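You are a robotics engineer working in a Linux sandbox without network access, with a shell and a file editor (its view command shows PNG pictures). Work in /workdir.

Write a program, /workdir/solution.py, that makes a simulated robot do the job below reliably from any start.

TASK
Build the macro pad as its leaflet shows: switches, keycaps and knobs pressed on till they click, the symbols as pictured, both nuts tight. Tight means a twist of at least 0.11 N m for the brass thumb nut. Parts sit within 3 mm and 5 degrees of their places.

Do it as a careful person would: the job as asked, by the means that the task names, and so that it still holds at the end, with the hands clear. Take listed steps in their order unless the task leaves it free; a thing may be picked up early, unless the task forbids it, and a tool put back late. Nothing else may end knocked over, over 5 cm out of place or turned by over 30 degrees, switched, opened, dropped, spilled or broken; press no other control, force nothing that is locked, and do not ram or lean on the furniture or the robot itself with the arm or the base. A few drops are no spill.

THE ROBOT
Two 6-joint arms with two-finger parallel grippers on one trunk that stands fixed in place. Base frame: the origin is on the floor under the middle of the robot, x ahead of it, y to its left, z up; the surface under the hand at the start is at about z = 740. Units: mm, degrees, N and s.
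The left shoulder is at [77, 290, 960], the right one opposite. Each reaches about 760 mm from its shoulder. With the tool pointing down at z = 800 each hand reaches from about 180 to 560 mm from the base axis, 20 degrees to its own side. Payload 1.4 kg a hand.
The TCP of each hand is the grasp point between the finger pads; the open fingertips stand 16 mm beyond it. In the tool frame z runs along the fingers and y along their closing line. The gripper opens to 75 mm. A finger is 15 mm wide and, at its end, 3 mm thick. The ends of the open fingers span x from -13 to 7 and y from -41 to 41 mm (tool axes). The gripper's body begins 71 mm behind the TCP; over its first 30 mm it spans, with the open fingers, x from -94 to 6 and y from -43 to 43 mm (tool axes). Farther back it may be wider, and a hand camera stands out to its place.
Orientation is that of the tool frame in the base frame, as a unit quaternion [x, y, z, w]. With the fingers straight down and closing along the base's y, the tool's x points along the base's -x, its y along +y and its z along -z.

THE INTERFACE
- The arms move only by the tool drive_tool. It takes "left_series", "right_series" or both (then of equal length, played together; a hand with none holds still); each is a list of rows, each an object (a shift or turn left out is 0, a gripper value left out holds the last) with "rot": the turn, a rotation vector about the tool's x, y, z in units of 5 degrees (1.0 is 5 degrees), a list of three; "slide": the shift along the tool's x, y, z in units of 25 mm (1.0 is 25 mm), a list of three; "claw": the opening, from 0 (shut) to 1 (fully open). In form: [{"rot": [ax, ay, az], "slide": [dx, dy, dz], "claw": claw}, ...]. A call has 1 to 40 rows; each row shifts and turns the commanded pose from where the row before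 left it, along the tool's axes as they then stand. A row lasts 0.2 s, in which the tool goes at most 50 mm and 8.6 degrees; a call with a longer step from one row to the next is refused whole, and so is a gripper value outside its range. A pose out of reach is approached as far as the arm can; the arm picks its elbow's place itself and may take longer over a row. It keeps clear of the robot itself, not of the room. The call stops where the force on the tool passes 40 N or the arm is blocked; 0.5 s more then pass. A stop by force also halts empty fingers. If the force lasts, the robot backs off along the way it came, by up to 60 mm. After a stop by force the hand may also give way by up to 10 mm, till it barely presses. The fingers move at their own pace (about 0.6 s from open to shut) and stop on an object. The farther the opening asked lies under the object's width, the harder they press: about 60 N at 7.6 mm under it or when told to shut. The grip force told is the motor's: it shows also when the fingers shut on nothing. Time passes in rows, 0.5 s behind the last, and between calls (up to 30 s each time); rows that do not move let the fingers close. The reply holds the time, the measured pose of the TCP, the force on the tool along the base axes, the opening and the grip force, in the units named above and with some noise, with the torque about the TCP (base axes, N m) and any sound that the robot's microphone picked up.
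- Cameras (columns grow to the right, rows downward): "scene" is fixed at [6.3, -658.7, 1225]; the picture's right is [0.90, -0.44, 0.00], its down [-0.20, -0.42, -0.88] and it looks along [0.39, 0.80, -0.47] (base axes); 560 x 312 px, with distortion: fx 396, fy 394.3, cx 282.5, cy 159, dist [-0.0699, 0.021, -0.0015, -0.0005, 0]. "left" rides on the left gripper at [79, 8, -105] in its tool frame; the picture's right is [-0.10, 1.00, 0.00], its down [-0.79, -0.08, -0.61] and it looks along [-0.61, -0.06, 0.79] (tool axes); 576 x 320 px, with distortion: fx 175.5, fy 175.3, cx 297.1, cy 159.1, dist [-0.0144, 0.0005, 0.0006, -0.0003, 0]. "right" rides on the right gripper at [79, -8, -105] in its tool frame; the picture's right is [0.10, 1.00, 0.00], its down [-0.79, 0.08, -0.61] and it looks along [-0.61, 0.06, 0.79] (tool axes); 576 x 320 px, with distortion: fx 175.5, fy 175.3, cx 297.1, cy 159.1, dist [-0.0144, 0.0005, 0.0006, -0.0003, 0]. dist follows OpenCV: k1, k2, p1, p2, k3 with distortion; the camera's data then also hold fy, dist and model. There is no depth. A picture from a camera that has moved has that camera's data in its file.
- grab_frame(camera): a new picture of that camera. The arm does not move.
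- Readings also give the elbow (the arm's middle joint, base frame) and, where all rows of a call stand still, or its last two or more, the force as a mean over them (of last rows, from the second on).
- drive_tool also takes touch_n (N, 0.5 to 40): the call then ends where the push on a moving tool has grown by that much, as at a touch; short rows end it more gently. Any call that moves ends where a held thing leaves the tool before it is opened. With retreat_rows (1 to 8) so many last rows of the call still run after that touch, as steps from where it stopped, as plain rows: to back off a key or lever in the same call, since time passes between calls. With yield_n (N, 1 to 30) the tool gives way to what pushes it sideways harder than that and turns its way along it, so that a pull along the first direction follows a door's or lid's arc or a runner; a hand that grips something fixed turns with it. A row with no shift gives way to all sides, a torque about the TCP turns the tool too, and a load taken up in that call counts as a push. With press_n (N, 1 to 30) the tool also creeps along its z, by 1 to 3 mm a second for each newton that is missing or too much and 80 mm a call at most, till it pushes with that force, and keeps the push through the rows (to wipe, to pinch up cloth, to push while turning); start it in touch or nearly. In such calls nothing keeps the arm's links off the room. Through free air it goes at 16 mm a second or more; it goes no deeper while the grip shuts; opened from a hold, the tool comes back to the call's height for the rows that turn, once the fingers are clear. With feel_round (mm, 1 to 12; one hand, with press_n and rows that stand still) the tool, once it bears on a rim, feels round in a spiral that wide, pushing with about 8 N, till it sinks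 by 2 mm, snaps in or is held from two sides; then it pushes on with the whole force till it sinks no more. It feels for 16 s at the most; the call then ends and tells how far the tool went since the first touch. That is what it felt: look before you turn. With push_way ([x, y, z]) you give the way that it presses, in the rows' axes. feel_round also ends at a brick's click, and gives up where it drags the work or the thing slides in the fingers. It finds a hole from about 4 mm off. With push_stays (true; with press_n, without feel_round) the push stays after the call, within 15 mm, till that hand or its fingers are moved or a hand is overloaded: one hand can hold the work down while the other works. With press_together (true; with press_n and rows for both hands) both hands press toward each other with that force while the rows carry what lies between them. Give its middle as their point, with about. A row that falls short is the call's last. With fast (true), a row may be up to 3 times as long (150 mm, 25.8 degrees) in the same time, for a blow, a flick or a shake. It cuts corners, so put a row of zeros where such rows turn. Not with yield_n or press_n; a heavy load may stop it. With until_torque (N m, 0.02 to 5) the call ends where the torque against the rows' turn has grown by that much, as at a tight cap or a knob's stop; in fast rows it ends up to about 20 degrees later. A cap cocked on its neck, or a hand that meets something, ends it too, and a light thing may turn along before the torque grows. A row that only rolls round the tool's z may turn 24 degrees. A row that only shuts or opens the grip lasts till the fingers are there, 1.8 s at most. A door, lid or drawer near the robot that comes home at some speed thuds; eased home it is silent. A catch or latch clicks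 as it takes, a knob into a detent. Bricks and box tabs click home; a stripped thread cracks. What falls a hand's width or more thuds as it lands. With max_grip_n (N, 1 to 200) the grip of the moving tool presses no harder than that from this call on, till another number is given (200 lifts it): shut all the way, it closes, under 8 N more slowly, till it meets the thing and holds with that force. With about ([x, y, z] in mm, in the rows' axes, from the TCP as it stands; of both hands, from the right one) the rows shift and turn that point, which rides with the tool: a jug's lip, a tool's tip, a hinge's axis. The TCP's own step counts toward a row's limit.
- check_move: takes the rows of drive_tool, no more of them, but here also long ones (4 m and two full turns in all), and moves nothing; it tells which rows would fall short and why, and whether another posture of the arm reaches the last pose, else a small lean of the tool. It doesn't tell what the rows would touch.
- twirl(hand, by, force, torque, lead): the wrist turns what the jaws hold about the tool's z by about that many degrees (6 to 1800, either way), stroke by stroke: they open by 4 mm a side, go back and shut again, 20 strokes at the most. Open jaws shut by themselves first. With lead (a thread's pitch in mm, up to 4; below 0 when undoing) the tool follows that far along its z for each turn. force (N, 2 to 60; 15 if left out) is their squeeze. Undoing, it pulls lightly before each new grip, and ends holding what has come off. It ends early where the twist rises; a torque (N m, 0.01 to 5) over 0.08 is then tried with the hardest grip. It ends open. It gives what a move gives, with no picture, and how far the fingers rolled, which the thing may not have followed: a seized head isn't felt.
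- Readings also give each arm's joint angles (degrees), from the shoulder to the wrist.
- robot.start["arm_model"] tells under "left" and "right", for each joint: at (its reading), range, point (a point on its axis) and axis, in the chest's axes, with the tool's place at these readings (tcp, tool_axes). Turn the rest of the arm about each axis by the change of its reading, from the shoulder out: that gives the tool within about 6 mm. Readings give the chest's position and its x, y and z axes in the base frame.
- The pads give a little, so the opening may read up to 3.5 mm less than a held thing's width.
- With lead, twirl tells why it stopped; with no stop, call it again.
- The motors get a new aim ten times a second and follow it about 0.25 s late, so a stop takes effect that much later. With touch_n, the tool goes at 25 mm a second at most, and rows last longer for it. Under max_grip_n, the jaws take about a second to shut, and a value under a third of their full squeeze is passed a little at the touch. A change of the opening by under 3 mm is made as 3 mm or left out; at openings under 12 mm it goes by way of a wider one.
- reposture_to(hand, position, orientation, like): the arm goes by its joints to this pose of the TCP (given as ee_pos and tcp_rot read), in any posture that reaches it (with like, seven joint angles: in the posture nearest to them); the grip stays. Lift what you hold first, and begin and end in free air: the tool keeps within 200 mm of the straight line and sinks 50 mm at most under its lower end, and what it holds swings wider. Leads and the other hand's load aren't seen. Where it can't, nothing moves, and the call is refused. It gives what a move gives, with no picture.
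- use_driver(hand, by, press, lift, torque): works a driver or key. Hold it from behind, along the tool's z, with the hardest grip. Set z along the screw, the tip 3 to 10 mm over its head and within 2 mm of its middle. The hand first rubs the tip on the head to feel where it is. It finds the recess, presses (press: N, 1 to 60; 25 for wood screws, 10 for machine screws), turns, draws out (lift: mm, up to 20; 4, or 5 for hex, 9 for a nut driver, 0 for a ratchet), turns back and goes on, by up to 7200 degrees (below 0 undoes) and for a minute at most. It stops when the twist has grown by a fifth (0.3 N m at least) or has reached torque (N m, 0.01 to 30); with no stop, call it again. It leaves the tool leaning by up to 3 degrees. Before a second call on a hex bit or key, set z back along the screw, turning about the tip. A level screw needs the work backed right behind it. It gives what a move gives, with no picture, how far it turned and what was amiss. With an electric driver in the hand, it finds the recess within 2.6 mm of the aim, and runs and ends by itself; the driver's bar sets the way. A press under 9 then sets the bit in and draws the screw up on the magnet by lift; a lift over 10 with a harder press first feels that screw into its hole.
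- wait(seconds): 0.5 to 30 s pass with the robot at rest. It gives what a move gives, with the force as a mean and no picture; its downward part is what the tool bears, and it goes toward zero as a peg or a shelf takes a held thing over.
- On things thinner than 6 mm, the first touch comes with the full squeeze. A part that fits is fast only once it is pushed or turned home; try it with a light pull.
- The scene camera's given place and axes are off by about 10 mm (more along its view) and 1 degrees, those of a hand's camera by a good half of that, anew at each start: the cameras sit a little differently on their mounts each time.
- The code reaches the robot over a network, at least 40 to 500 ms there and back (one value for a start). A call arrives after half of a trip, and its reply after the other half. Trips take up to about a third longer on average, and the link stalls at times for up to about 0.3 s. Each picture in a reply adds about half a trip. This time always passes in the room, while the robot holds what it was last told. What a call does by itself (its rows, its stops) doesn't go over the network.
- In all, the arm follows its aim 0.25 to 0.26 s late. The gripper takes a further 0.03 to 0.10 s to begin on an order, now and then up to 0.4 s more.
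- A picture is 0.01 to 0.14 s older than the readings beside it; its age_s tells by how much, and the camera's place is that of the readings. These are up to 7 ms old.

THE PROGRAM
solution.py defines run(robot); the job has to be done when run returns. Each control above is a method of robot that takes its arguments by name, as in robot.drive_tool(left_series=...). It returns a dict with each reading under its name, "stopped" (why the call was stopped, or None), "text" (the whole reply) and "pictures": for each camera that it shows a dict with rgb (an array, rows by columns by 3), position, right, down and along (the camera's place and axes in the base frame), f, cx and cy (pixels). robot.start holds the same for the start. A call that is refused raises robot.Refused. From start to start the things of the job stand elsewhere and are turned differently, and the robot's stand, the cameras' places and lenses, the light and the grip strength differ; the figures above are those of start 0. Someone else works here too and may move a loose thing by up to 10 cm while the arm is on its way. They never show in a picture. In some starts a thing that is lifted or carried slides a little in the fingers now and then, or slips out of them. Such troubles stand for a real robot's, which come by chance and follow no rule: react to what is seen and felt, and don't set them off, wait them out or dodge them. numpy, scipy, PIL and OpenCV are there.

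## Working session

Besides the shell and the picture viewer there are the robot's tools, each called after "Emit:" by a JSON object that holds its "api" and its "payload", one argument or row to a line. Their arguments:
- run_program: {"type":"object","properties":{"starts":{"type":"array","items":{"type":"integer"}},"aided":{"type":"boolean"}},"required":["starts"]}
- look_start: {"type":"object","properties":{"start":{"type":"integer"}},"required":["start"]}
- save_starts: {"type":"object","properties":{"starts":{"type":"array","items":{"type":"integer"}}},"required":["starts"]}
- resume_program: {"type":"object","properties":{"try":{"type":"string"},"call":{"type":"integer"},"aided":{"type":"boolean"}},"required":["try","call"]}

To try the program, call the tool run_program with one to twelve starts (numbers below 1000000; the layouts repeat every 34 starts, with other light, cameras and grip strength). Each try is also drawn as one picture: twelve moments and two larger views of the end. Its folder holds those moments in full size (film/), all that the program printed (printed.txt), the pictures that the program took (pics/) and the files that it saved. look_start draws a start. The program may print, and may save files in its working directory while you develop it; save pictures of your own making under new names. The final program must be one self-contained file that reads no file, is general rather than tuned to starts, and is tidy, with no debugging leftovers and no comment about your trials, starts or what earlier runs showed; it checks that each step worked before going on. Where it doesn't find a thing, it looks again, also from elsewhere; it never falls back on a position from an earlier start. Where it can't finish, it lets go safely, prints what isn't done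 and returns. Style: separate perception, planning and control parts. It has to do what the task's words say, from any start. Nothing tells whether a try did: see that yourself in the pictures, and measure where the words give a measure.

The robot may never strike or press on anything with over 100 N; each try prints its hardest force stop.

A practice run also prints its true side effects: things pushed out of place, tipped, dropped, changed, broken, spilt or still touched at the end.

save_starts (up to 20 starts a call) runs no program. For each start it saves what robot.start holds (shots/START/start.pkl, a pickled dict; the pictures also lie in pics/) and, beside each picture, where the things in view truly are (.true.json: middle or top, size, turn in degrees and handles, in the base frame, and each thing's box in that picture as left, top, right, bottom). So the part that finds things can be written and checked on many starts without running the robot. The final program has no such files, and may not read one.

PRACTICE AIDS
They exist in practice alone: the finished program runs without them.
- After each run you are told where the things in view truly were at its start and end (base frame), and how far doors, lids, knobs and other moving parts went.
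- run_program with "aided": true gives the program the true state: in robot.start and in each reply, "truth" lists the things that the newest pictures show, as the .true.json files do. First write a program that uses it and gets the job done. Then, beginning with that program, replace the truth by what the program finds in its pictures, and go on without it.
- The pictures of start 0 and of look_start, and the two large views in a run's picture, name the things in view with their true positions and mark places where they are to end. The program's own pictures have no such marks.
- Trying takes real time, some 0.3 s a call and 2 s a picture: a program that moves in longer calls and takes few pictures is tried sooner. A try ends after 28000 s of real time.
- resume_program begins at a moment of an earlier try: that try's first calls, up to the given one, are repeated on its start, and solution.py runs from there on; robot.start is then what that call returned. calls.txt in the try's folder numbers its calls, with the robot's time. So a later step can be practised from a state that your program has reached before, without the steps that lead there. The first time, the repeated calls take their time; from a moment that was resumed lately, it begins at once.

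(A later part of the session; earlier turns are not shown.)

```bash
cd /workdir; ls -la . src dev; wc -l src/*.py dev/*.py; cat src/a_geometry.py src/b_models.py
```

```text
.:
total 56
drwxr-xr-x 10 agent agent 4096 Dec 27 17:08 .
drwxr-xr-x 22 root  root  4096 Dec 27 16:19 ..
drwxr-xr-x  2 agent agent 4096 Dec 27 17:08 __pycache__
drwxr-xr-x  3 agent agent 4096 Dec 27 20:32 dev
-rw-r--r--  1 agent agent  813 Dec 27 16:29 mont.py
drwxr-xr-x  2 agent agent 4096 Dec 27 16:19 pics
drwxr-xr-x 68 agent agent 4096 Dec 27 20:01 runs
drwxr-xr-x 38 agent agent 4096 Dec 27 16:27 shots
-rw-r--r--  1 agent agent 2886 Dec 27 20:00 solution.py
drwxr-xr-x  2 agent agent 4096 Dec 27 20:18 src
drwxr-xr-x  3 agent agent 4096 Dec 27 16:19 start0
-rw-r--r--  1 agent agent  679 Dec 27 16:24 tr.py
-rw-r--r--  1 agent agent  332 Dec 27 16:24 up.py
drwxr-xr-x  2 agent agent 4096 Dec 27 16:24 v

dev:
total 68312
drwxr-xr-x  3 agent agent     4096 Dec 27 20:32 .
drwxr-xr-x 10 agent agent     4096 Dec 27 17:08 ..
-rw-r--r--  1 agent agent  2530398 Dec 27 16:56 007_start0.pkl
-rw-r--r--  1 agent agent    56622 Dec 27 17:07 007_start0_q.pkl
-rw-r--r--  1 agent agent  2530422 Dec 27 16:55 007_start3.pkl
drwxr-xr-x  2 agent agent     4096 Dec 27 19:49 __pycache__
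-rw-r--r--  1 agent agent 13280855 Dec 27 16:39 cams.pkl
-rw-r--r--  1 agent agent 13280889 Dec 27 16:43 cams2.pkl
-rw-r--r--  1 agent agent      840 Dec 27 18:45 clut.py
-rw-r--r--  1 agent agent     1219 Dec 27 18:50 cm.py
-rw-r--r--  1 agent agent     1799 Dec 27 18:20 data.py
-rw-r--r--  1 agent agent     1628 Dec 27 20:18 det.py
-rw-r--r--  1 agent agent     6469 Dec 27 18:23 ex.py
-rw-r--r--  1 agent agent     1915 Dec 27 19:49 ex2.py
-rw-r--r--  1 agent agent     3419 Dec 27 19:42 ex3.py
-rw-r--r--  1 agent agent     1806 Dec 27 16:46 exp0.py
-rw-r--r--  1 agent agent 38029853 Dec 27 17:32 f1.pkl
-rw-r--r--  1 agent agent      749 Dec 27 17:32 f1.py
-rw-r--r--  1 agent agent     1855 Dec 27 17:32 f2.py
-rw-r--r--  1 agent agent      817 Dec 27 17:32 f3.py
-rw-r--r--  1 agent agent     1332 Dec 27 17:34 f4.py
-rw-r--r--  1 agent agent     1345 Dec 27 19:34 hb.py
-rw-r--r--  1 agent agent     1508 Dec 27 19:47 hb2.py
-rw-r--r--  1 agent agent      466 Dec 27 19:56 hb3.py
-rw-r--r--  1 agent agent     1550 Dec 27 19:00 id.py
-rw-r--r--  1 agent agent      986 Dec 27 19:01 id2.py
-rw-r--r--  1 agent agent      617 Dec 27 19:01 id3.py
-rw-r--r--  1 agent agent      421 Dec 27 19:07 id4.py
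-rw-r--r--  1 agent agent     2499 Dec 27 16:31 kin0.py
-rw-r--r--  1 agent agent      849 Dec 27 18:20 lib.py
-rw-r--r--  1 agent agent     1381 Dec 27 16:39 m1.py
-rw-r--r--  1 agent agent     1540 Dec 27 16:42 m2.py
-rw-r--r--  1 agent agent      557 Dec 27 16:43 m3.py
-rw-r--r--  1 agent agent     4618 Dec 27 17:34 old_geometry.py
-rw-r--r--  1 agent agent     7660 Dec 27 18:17 parts0.py
-rw-r--r--  1 agent agent      795 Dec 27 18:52 plan.py
-rw-r--r--  1 agent agent      999 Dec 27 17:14 plot.py
-rwxr-xr-x  1 agent agent      174 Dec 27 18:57 pr.sh
-rw-r--r--  1 agent agent     1040 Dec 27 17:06 r1.py
-rw-r--r--  1 agent agent     1213 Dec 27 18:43 reach.py
-rw-r--r--  1 agent agent     1716 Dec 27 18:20 rec.py
-rw-r--r--  1 agent agent     1757 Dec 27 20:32 rec2.py
-rw-r--r--  1 agent agent      737 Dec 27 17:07 s1.py
-rw-r--r--  1 agent agent    41247 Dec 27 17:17 s2.pkl
-rw-r--r--  1 agent agent      881 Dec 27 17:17 s2.py
-rw-r--r--  1 agent agent     1800 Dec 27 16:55 t1.py
-rw-r--r--  1 agent agent     1993 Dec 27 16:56 t2.py
-rw-r--r--  1 agent agent     1712 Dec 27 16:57 t3.py
-rw-r--r--  1 agent agent      791 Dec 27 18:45 top.py
-rw-r--r--  1 agent agent     3042 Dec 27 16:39 vis0.py

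src:
total 124
drwxr-xr-x  2 agent agent  4096 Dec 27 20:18 .
drwxr-xr-x 10 agent agent  4096 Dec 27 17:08 ..
-rw-r--r--  1 agent agent  6642 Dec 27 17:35 a_geometry.py
-rw-r--r--  1 agent agent  7674 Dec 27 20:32 b_models.py
-rw-r--r--  1 agent agent 16172 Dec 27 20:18 c_tracking.py
-rw-r--r--  1 agent agent 12645 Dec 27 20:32 d_parts.py
-rw-r--r--  1 agent agent  4738 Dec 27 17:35 e_estimation.py
-rw-r--r--  1 agent agent  6980 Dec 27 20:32 f_survey.py
-rw-r--r--  1 agent agent 14572 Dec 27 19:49 g_planning.py
-rw-r--r--  1 agent agent 10624 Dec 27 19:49 h_arm.py
-rw-r--r--  1 agent agent  4752 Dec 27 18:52 i_cell.py
-rw-r--r--  1 agent agent  8391 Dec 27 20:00 j_skills.py
-rw-r--r--  1 agent agent  2470 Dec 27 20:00 k_frame.py
   182 src/a_geometry.py
   149 src/b_models.py
   331 src/c_tracking.py
   229 src/d_parts.py
    92 src/e_estimation.py
   130 src/f_survey.py
   286 src/g_planning.py
   203 src/h_arm.py
   100 src/i_cell.py
   187 src/j_skills.py
    53 src/k_frame.py
    11 dev/clut.py
    21 dev/cm.py
    30 dev/data.py
    18 dev/det.py
   112 dev/ex.py
    41 dev/ex2.py
    51 dev/ex3.py
    36 dev/exp0.py
    13 dev/f1.py
    38 dev/f2.py
    13 dev/f3.py
    20 dev/f4.py
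    20 dev/hb.py
    21 dev/hb2.py
     8 dev/hb3.py
    19 dev/id.py
    13 dev/id2.py
    10 dev/id3.py
     5 dev/id4.py
    52 dev/kin0.py
    15 dev/lib.py
    21 dev/m1.py
    28 dev/m2.py
    16 dev/m3.py
   145 dev/old_geometry.py
   113 dev/parts0.py
    12 dev/plan.py
    16 dev/plot.py
    21 dev/r1.py
    21 dev/reach.py
    25 dev/rec.py
    25 dev/rec2.py
    14 dev/s1.py
    16 dev/s2.py
    24 dev/t1.py
    33 dev/t2.py
    25 dev/t3.py
    11 dev/top.py
    51 dev/vis0.py
  3126 total
import cv2
import numpy as np
from scipy.spatial.transform import Rotation

# =============================================================================
# Geometry
# =============================================================================
UP = np.array([0.0, 0.0, 1.0])
HANDS = ("left", "right")


def unit(v):
    v = np.asarray(v, float)
    return v / np.maximum(np.linalg.norm(v, axis=-1, keepdims=True), 1e-12)


def turn(axis, angle):
    """Rotation matrix about a unit axis, angle in radians."""
    x, y, z = axis
    c, s = np.cos(angle), np.sin(angle)
    k = 1 - c
    return np.array([[c + x * x * k, x * y * k - z * s, x * z * k + y * s],
                     [y * x * k + z * s, c + y * y * k, y * z * k - x * s],
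                     [z * x * k - y * s, z * y * k + x * s, c + z * z * k]])


def exp_rot(w):
    return cv2.Rodrigues(np.asarray(w, float))[0]


def log_rot(R):
    w = 0.5 * np.array([R[2, 1] - R[1, 2], R[0, 2] - R[2, 0], R[1, 0] - R[0, 1]])
    s, c = np.linalg.norm(w), 0.5 * (np.trace(R) - 1)
    if c < -0.99:
        return Rotation.from_matrix(R).as_rotvec()
    return w * (np.arctan2(s, c) / s) if s > 1e-12 else w


def rot_x(deg):
    return turn((1, 0, 0), np.radians(deg))


def rot_y(deg):
    return turn((0, 1, 0), np.radians(deg))


def rot_z(deg):
    return turn((0, 0, 1), np.radians(deg))


def pose(R=np.eye(3), p=(0, 0, 0)):
    T = np.eye(4)
    T[:3, :3], T[:3, 3] = R, p
    return T


def inverse(T):
    return pose(T[:3, :3].T, -T[:3, :3].T @ T[:3, 3])


def apply(T, points):
    return np.asarray(points, float) @ T[:3, :3].T + T[:3, 3]


def shifted(T, d):
    return pose(T[:3, :3], T[:3, 3] + d)


def raised(T, height):
    return shifted(T, height * UP)


def nudged(T, x):
    """T shifted by x[:3] and turned about its own origin by x[3:], both in the outer axes."""
    return pose(exp_rot(x[3:6]) @ T[:3, :3], T[:3, 3] + x[:3])


def difference(A, B):
    """The nudge that takes pose A to pose B."""
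    return np.r_[B[:3, 3] - A[:3, 3], log_rot(B[:3, :3] @ A[:3, :3].T)]


def carry(offset):
    """Turns a small nudge of one point of a rigid body into that of the point at this offset."""
    G = np.eye(6)
    G[:3, 3:] = np.cross(np.eye(3), offset).T
    return G


def yaw_of(T):
    return np.degrees(np.arctan2(T[1, 0], T[0, 0]))


def tilt_of(T):
    """Angle between the z axis of T and the vertical, in degrees."""
    return np.degrees(np.arccos(np.clip(T[2, 2], -1, 1)))


def wrap(deg, period=360):
    return (deg + period / 2) % period - period / 2


def tool_down(yaw=0.0, lean=0.0):
    """Tool axes pointing down; a positive lean lowers the camera's side of the hand."""
    return rot_z(yaw) @ rot_y(-lean) @ np.diag([-1.0, 1.0, -1.0])


class Kinematics:
    """One arm's six joints, from the model that the robot gives at the start."""
    JOINTS = [0, 1, 3, 4, 5, 6]

    def __init__(self, start, hand):
        model = start["arm_model"][hand]
        chest = pose(np.array(start["chest axes"], float).T, start["chest position"])
        self.zero = np.radians(model["at"])[self.JOINTS]
        self.low, self.high = np.radians(model["range"])[self.JOINTS].T
        self.points = apply(chest, np.array(model["point"])[self.JOINTS])
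        self.axes = unit(np.array(model["axis"])[self.JOINTS] @ chest[:3, :3].T)
        axes = Rotation.from_matrix(chest[:3, :3] @ np.array(model["tool_axes"]).T).as_matrix()
        self.tool = pose(axes, apply(chest, model["tcp"]))
        wrist = self.points[4] + self.axes[4] * ((self.points[5] - self.points[4]) @ self.axes[4])
        outward = unit(np.cross(self.axes[1], UP))
        self.wrist = apply(inverse(self.tool), wrist)
        self.links = self._flat(np.diff(np.vstack([self.points[:4], wrist]), axis=0), outward)
        self.swing = self._flat(self.axes[4], outward)
        self.offsets = self.zero - self._angles(self.tool[:3, :3], self.tool[:3, 3])[0]

    def chain(self, q):
        """Tool pose, and the axis and a point of every joint."""
        R, p, axes, points = np.eye(3), np.zeros(3), [], []
        for axis, point, angle in zip(self.axes, self.points, q - self.zero):
            axes.append(R @ axis)
            points.append(R @ point + p)
            R = R @ turn(axis, angle)
            p = points[-1] - R @ point
        return pose(R, p) @ self.tool, np.array(axes), np.array(points)

    def forward(self, q):
        return self.chain(q)[0]

    def jacobian(self, q):
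        T, a, points = self.chain(q)
        r = T[:3, 3] - points
        swing = a[:, [1, 2, 0]] * r[:, [2, 0, 1]] - a[:, [2, 0, 1]] * r[:, [1, 2, 0]]
        return T, np.vstack([swing.T, a.T])

    def _flat(self, v, outward):
        """A vector in the arm's upright plane as a complex number."""
        return (v * outward).sum(-1) + 1j * v[..., 2]

    def _angles(self, R, p):
        """The joint angles but for a constant each, in closed form, and the elbow's cosine."""
        wrist = R @ self.wrist + p - self.points[0]
        outward = unit(wrist * (1, 1, 0))
        side = np.cross(UP, outward)
        roll = R @ (self.axes[5] @ self.tool[:3, :3])
        swing = unit(np.cross(side, roll)) * np.sign(np.cross(self.axes[1], self.axes[5]) @ self.axes[4])
        pitch = self._flat(swing, outward) / self.swing
        span = self._flat(wrist, outward) - self.links[0] - self.links[3] * pitch
        upper, lower = np.abs(self.links[1:3])
        cosine = (np.abs(span) ** 2 - upper ** 2 - lower ** 2) / (2 * upper * lower)
        elbow = np.arccos(np.clip(cosine, -1, 1))
        shoulder = -np.angle(span) - np.angle(upper + lower * np.exp(1j * elbow))

        def between(a, b, axis):
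            return np.arctan2((np.cross(a, b) * axis).sum(-1), (a * b).sum(-1))

        return np.stack([np.arctan2(outward[..., 1], outward[..., 0]) * self.axes[0, 2], shoulder, elbow,
                         -np.angle(pitch) - shoulder - elbow, between(side, roll, swing),
                         between(swing, R[..., 0], roll)], -1), cosine

    def solve(self, T):
        """Joint angles for one tool pose or a stack of them; out of reach, the elbow's is overstretched."""
        q, cosine = self._angles(T[..., :3, :3], T[..., :3, 3])
        q[..., 2] -= np.maximum(cosine - 1, 0)
        middle = (self.low + self.high) / 2
        return middle + wrap(q + self.offsets - middle, 2 * np.pi)

    def margin(self, q):
        """How far (degrees) the joints stay from their limits and the elbow from being stretched."""
        limits = np.minimum(q - self.low, self.high - q).min(-1)
        return np.degrees(np.minimum(limits, q[..., 2] - self.offsets[2] - 0.2))


# =============================================================================
# What the things look like (mm). The world frame lies in the middle of the
# board's top: x toward the leaflet, y along the board to the left, z up.
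# =============================================================================
TABLE_Z = -12.0
BOARD = np.array([120.0, 300.0])          # half sizes
MAT = np.array([114.0, 294.0])
PADS = [(75, 275), (75, 225), (75, 175), (10, 250), (10, 200)]
PAD_HALF, PAD_HEIGHT = 7.0, 3.5
RAILS_Y = (-85.0, 85.0)
FRAME_X, CASE_X = -60.0, 55.0             # where they lie at first

# The case's frame lies in the middle of its top, the wooden frame's in the middle of its underside.
PLATE = np.array([28.0, 133.0])
CASE_HEIGHT, CASE_FEET, FRAME_HEIGHT, RAIL_HEIGHT = 20.0, 1.5, 6.0, 10.0
SOCKETS_Y = 44.0 + 19.05 * np.array([2, 1, 0, -1, -2])
SOCKET_HALF = 7.2
SHAFTS_Y, SHAFT_HEIGHT = (-35.0, -75.0), 16.0
STUDS_Y, STUD_HEIGHT = (118.0, -118.0), 14.0
WINDOW_Y, WINDOW = 44.0, np.array([10.0, 48.1])

# A finger in the tool frame: its flat front, then (z, x of its back edge, thickness) from the tip upward.
FINGER_FRONT, FINGER_TIP, WIDEST = 7.0, 16.0, 75.0
FINGER = np.array([(16, -4, 2.85), (-12, -25, 7.7), (-47.6, -45, 21.9), (-62, -52, 25)])
PALM = np.array([(-94, -47, -135), (8, 47, -62)], float)
CAMERA = np.array([(62, -26, -128), (98, 26, -92)], float)
WRIST = np.array([(-35, -35, -230), (35, 35, -135)], float)
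PLINTH = (160.0, 860.0)                   # the front and the top of what the arms stand on, in the base frame


def ground(points):
    """The height of the table, the board or one of its pads under these points."""
    xy = np.asarray(points, float)[..., :2]
    on_pad = (np.abs(xy[..., None, :] - PADS).max(-1) < PAD_HALF).any(-1)
    return np.where((np.abs(xy) < BOARD).all(-1), on_pad * PAD_HEIGHT, TABLE_Z)


def material(colour, brightness, tint, gloss=0.0):
    """Mean and inverse covariance of a face's colour, as a multiple of the mat's."""
    colour = np.array(colour, float)
    return colour, np.linalg.inv(brightness ** 2 * np.outer(colour, colour) + gloss ** 2 + tint ** 2 * np.eye(3))


MATERIALS = {
    "ground": material((1, 1, 1), 3, 3),
    "black": material((0.35, 0.33, 0.33), 0.4, 0.05),
    "hole": material((0.25, 0.2, 0.15), 0.5, 0.12),
    "milky": material((1.5, 1.35, 1.25), 0.35, 0.08),
    "stem": material((1.1, 0.35, 0.3), 0.35, 0.1, 0.1),
    "brass": material((1.1, 0.65, 0.2), 0.6, 0.1, 0.1),
    "steel": material((1.2, 1.1, 1.0), 0.6, 0.15),
    "ink": material((0.4, 0.35, 0.25), 0.5, 0.15),
    "paint": material((1.8, 1.7, 1.6), 0.3, 0.15),
    "white": material((1.6, 1.45, 1.35), 0.35, 0.08),
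    "green": material((0.45, 0.95, 0.5), 0.35, 0.08, 0.1),
    "red": material((1.4, 0.35, 0.3), 0.35, 0.08, 0.1),
    "blue": material((0.35, 0.6, 1.1), 0.35, 0.08, 0.1),
    "yellow": material((1.7, 1.2, 0.25), 0.35, 0.1, 0.1),
}


# The middling colour of each kind of part against the mat's (see `shades`), and how much it varies.
LOOKS = {
    "switch": ((0.15, -0.07, -0.1), (0.09, 0.04, 0.3)),
    "nut": ((0.29, -0.91, -0.78), (0.05, 0.12, 0.2)),
    "knob": ((0.05, -0.03, 0.0), (0.03, 0.04, 0.3)),
    "white keycap": ((0.06, -0.08, 0.25), (0.03, 0.035, 0.17)),
    "green keycap": ((-0.57, -0.43, -0.36), (0.11, 0.07, 0.25)),
    "red keycap": ((0.99, -0.13, -0.49), (0.16, 0.06, 0.25)),
    "blue keycap": ((-0.34, 0.43, -0.42), (0.1, 0.08, 0.25)),
    "yellow keycap": ((0.23, -1.08, -0.25), (0.05, 0.12, 0.15)),
}


def square(half, z):
    return np.array([(half, -half, z), (half, half, z), (-half, half, z), (-half, -half, z)], float)


def circle(radius, z, count=16):
    angles = np.linspace(0, 2 * np.pi, count, endpoint=False)
    radius *= 1 + 3.3 / count ** 2
    return np.c_[radius * np.cos(angles), radius * np.sin(angles), np.full(count, z)]


def block(low, high, stuff):
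    """The faces of a convex block between two rings, as (corners, material)."""
    walls = [(np.array([low[i - 1], low[i], high[i], high[i - 1]]), stuff) for i in range(len(low))]
    return walls + [(low[::-1], stuff), (high, stuff)]


def bar(left, right, half_left, half_right):
    """A piece of a symbol that is symmetric about the x axis."""
    return [(left, -half_left), (right, -half_right), (right, half_right), (left, half_left)]


class Kind:
    """A kind of small part: blocks stacked along z, the origin in the middle. `period` is the turn about z
    that leaves it as it was (0: any) and `tilts` are the ways in which it may lie."""

    def __init__(self, name, family, count, height, width, period, tilts, faces):
        self.name, self.family, self.count, self.period, self.tilts = name, family, count, period, tilts
        self.height, self.width = height, width
        self.rests = [tilt for tilt in tilts if tilt % 180 == 0 or tilt > 60]
        faces = [(points - height / 2 * UP, stuff) for points, stuff in faces]
        self.points = np.vstack([points for points, _ in faces])
        ends = np.cumsum([len(points) for points, _ in faces])
        self.spans = [slice(a, b) for a, b in zip(np.r_[0, ends], ends)]
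        self.middles = np.array([points.mean(0) for points, _ in faces])
        self.normals = unit([np.cross(np.roll(points, 1, 0), points).sum(0) for points, _ in faces])
        stuffs = ["ground"] + [stuff for _, stuff in faces]
        self.labels = [stuffs.index(stuff) if stuff in ("ink", "paint") else i for i, stuff in enumerate(stuffs)][1:]
        self.colours, self.firmness = (np.array([MATERIALS[stuff][i] for stuff in stuffs]) for i in (0, 1))

    def depth(self, R):
        """How far the lowest point lies under the middle."""
        return -(self.points @ R[2]).min()

    def attitudes(self):
        for tilt in self.tilts:
            upright = tilt % 180 == 0
            period = min(self.period, 90 if tilt else 360) if upright else 360
            for yaw in np.arange(0, period or 1, 15 if upright else 20):
                yield rot_z(yaw) @ rot_x(tilt)


def keycap(colour, stuff, *symbol):
    faces = block(square(9, 0), square(7.1, 12), colour) + [(square(2.4, -0.1)[::-1], "hole")]
    faces += [(np.c_[piece, np.full(len(piece), 12.1)], stuff) for piece in symbol]
    return Kind(f"{colour} keycap", "keycap", 1, 12.0, 18.0, 360, (0, 180, 100, 48), faces)


SWITCH = Kind("switch", "switch", 5, 16.0, 15.4, 90, (0, 80, 105, 35),
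              block(square(6.6, 0), square(7.3, 7), "black") + block(square(7.3, 7), square(5.65, 12.3), "milky")
              + [(square(3.4, 12.4), "stem")] + block(square(1.7, 12.4), square(1.7, 15.6), "stem"))
NUT = Kind("nut", "nut", 2, 14.0, 17.0, 0, (0, 180, 90, 45),
           block(circle(6, 0, 12), circle(6, 4, 12), "brass") + block(circle(8.45, 4), circle(8.45, 14), "brass")
           + [(circle(2.4, 14.1, 8), "hole"), (circle(2.4, -0.1, 8)[::-1], "hole")])
KNOB = Kind("knob", "knob", 2, 17.0, 21.5, 0, (0, 180, 88, 45),
            block(circle(10.9, 0), circle(10.3, 17), "steel") + [(circle(3.2, -0.1, 8)[::-1], "hole")])
# From left to right on the finished pad; each symbol stands upright when its x points to the right.
KEYCAPS = [keycap("white", "ink", bar(-3.4, -2.1, 3.2, 3.2), bar(-1.9, 3.3, 0, 3.2)),
           keycap("green", "paint", bar(-2.5, 4.3, 3.9, 0)),
           keycap("red", "paint", bar(-4.8, -2.6, 1.4, 1.4), bar(-2.6, 0.1, 1.4, 3.7), bar(1.1, 4.9, 0.75, 0.75)),
           keycap("blue", "paint", bar(-4.6, 1.5, 2.5, 2.5), bar(1.2, 4.7, 0, 2.5)),
           keycap("yellow", "ink", [(-2.6, -3.6), (2.6, -3.6), (2.6, 0.2), (-2.6, 0.2)],
                  [(-4.1, 0.1), (4.1, 0.1), (0, 4.2)])]
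KINDS = [SWITCH, NUT, KNOB] + KEYCAPS
```

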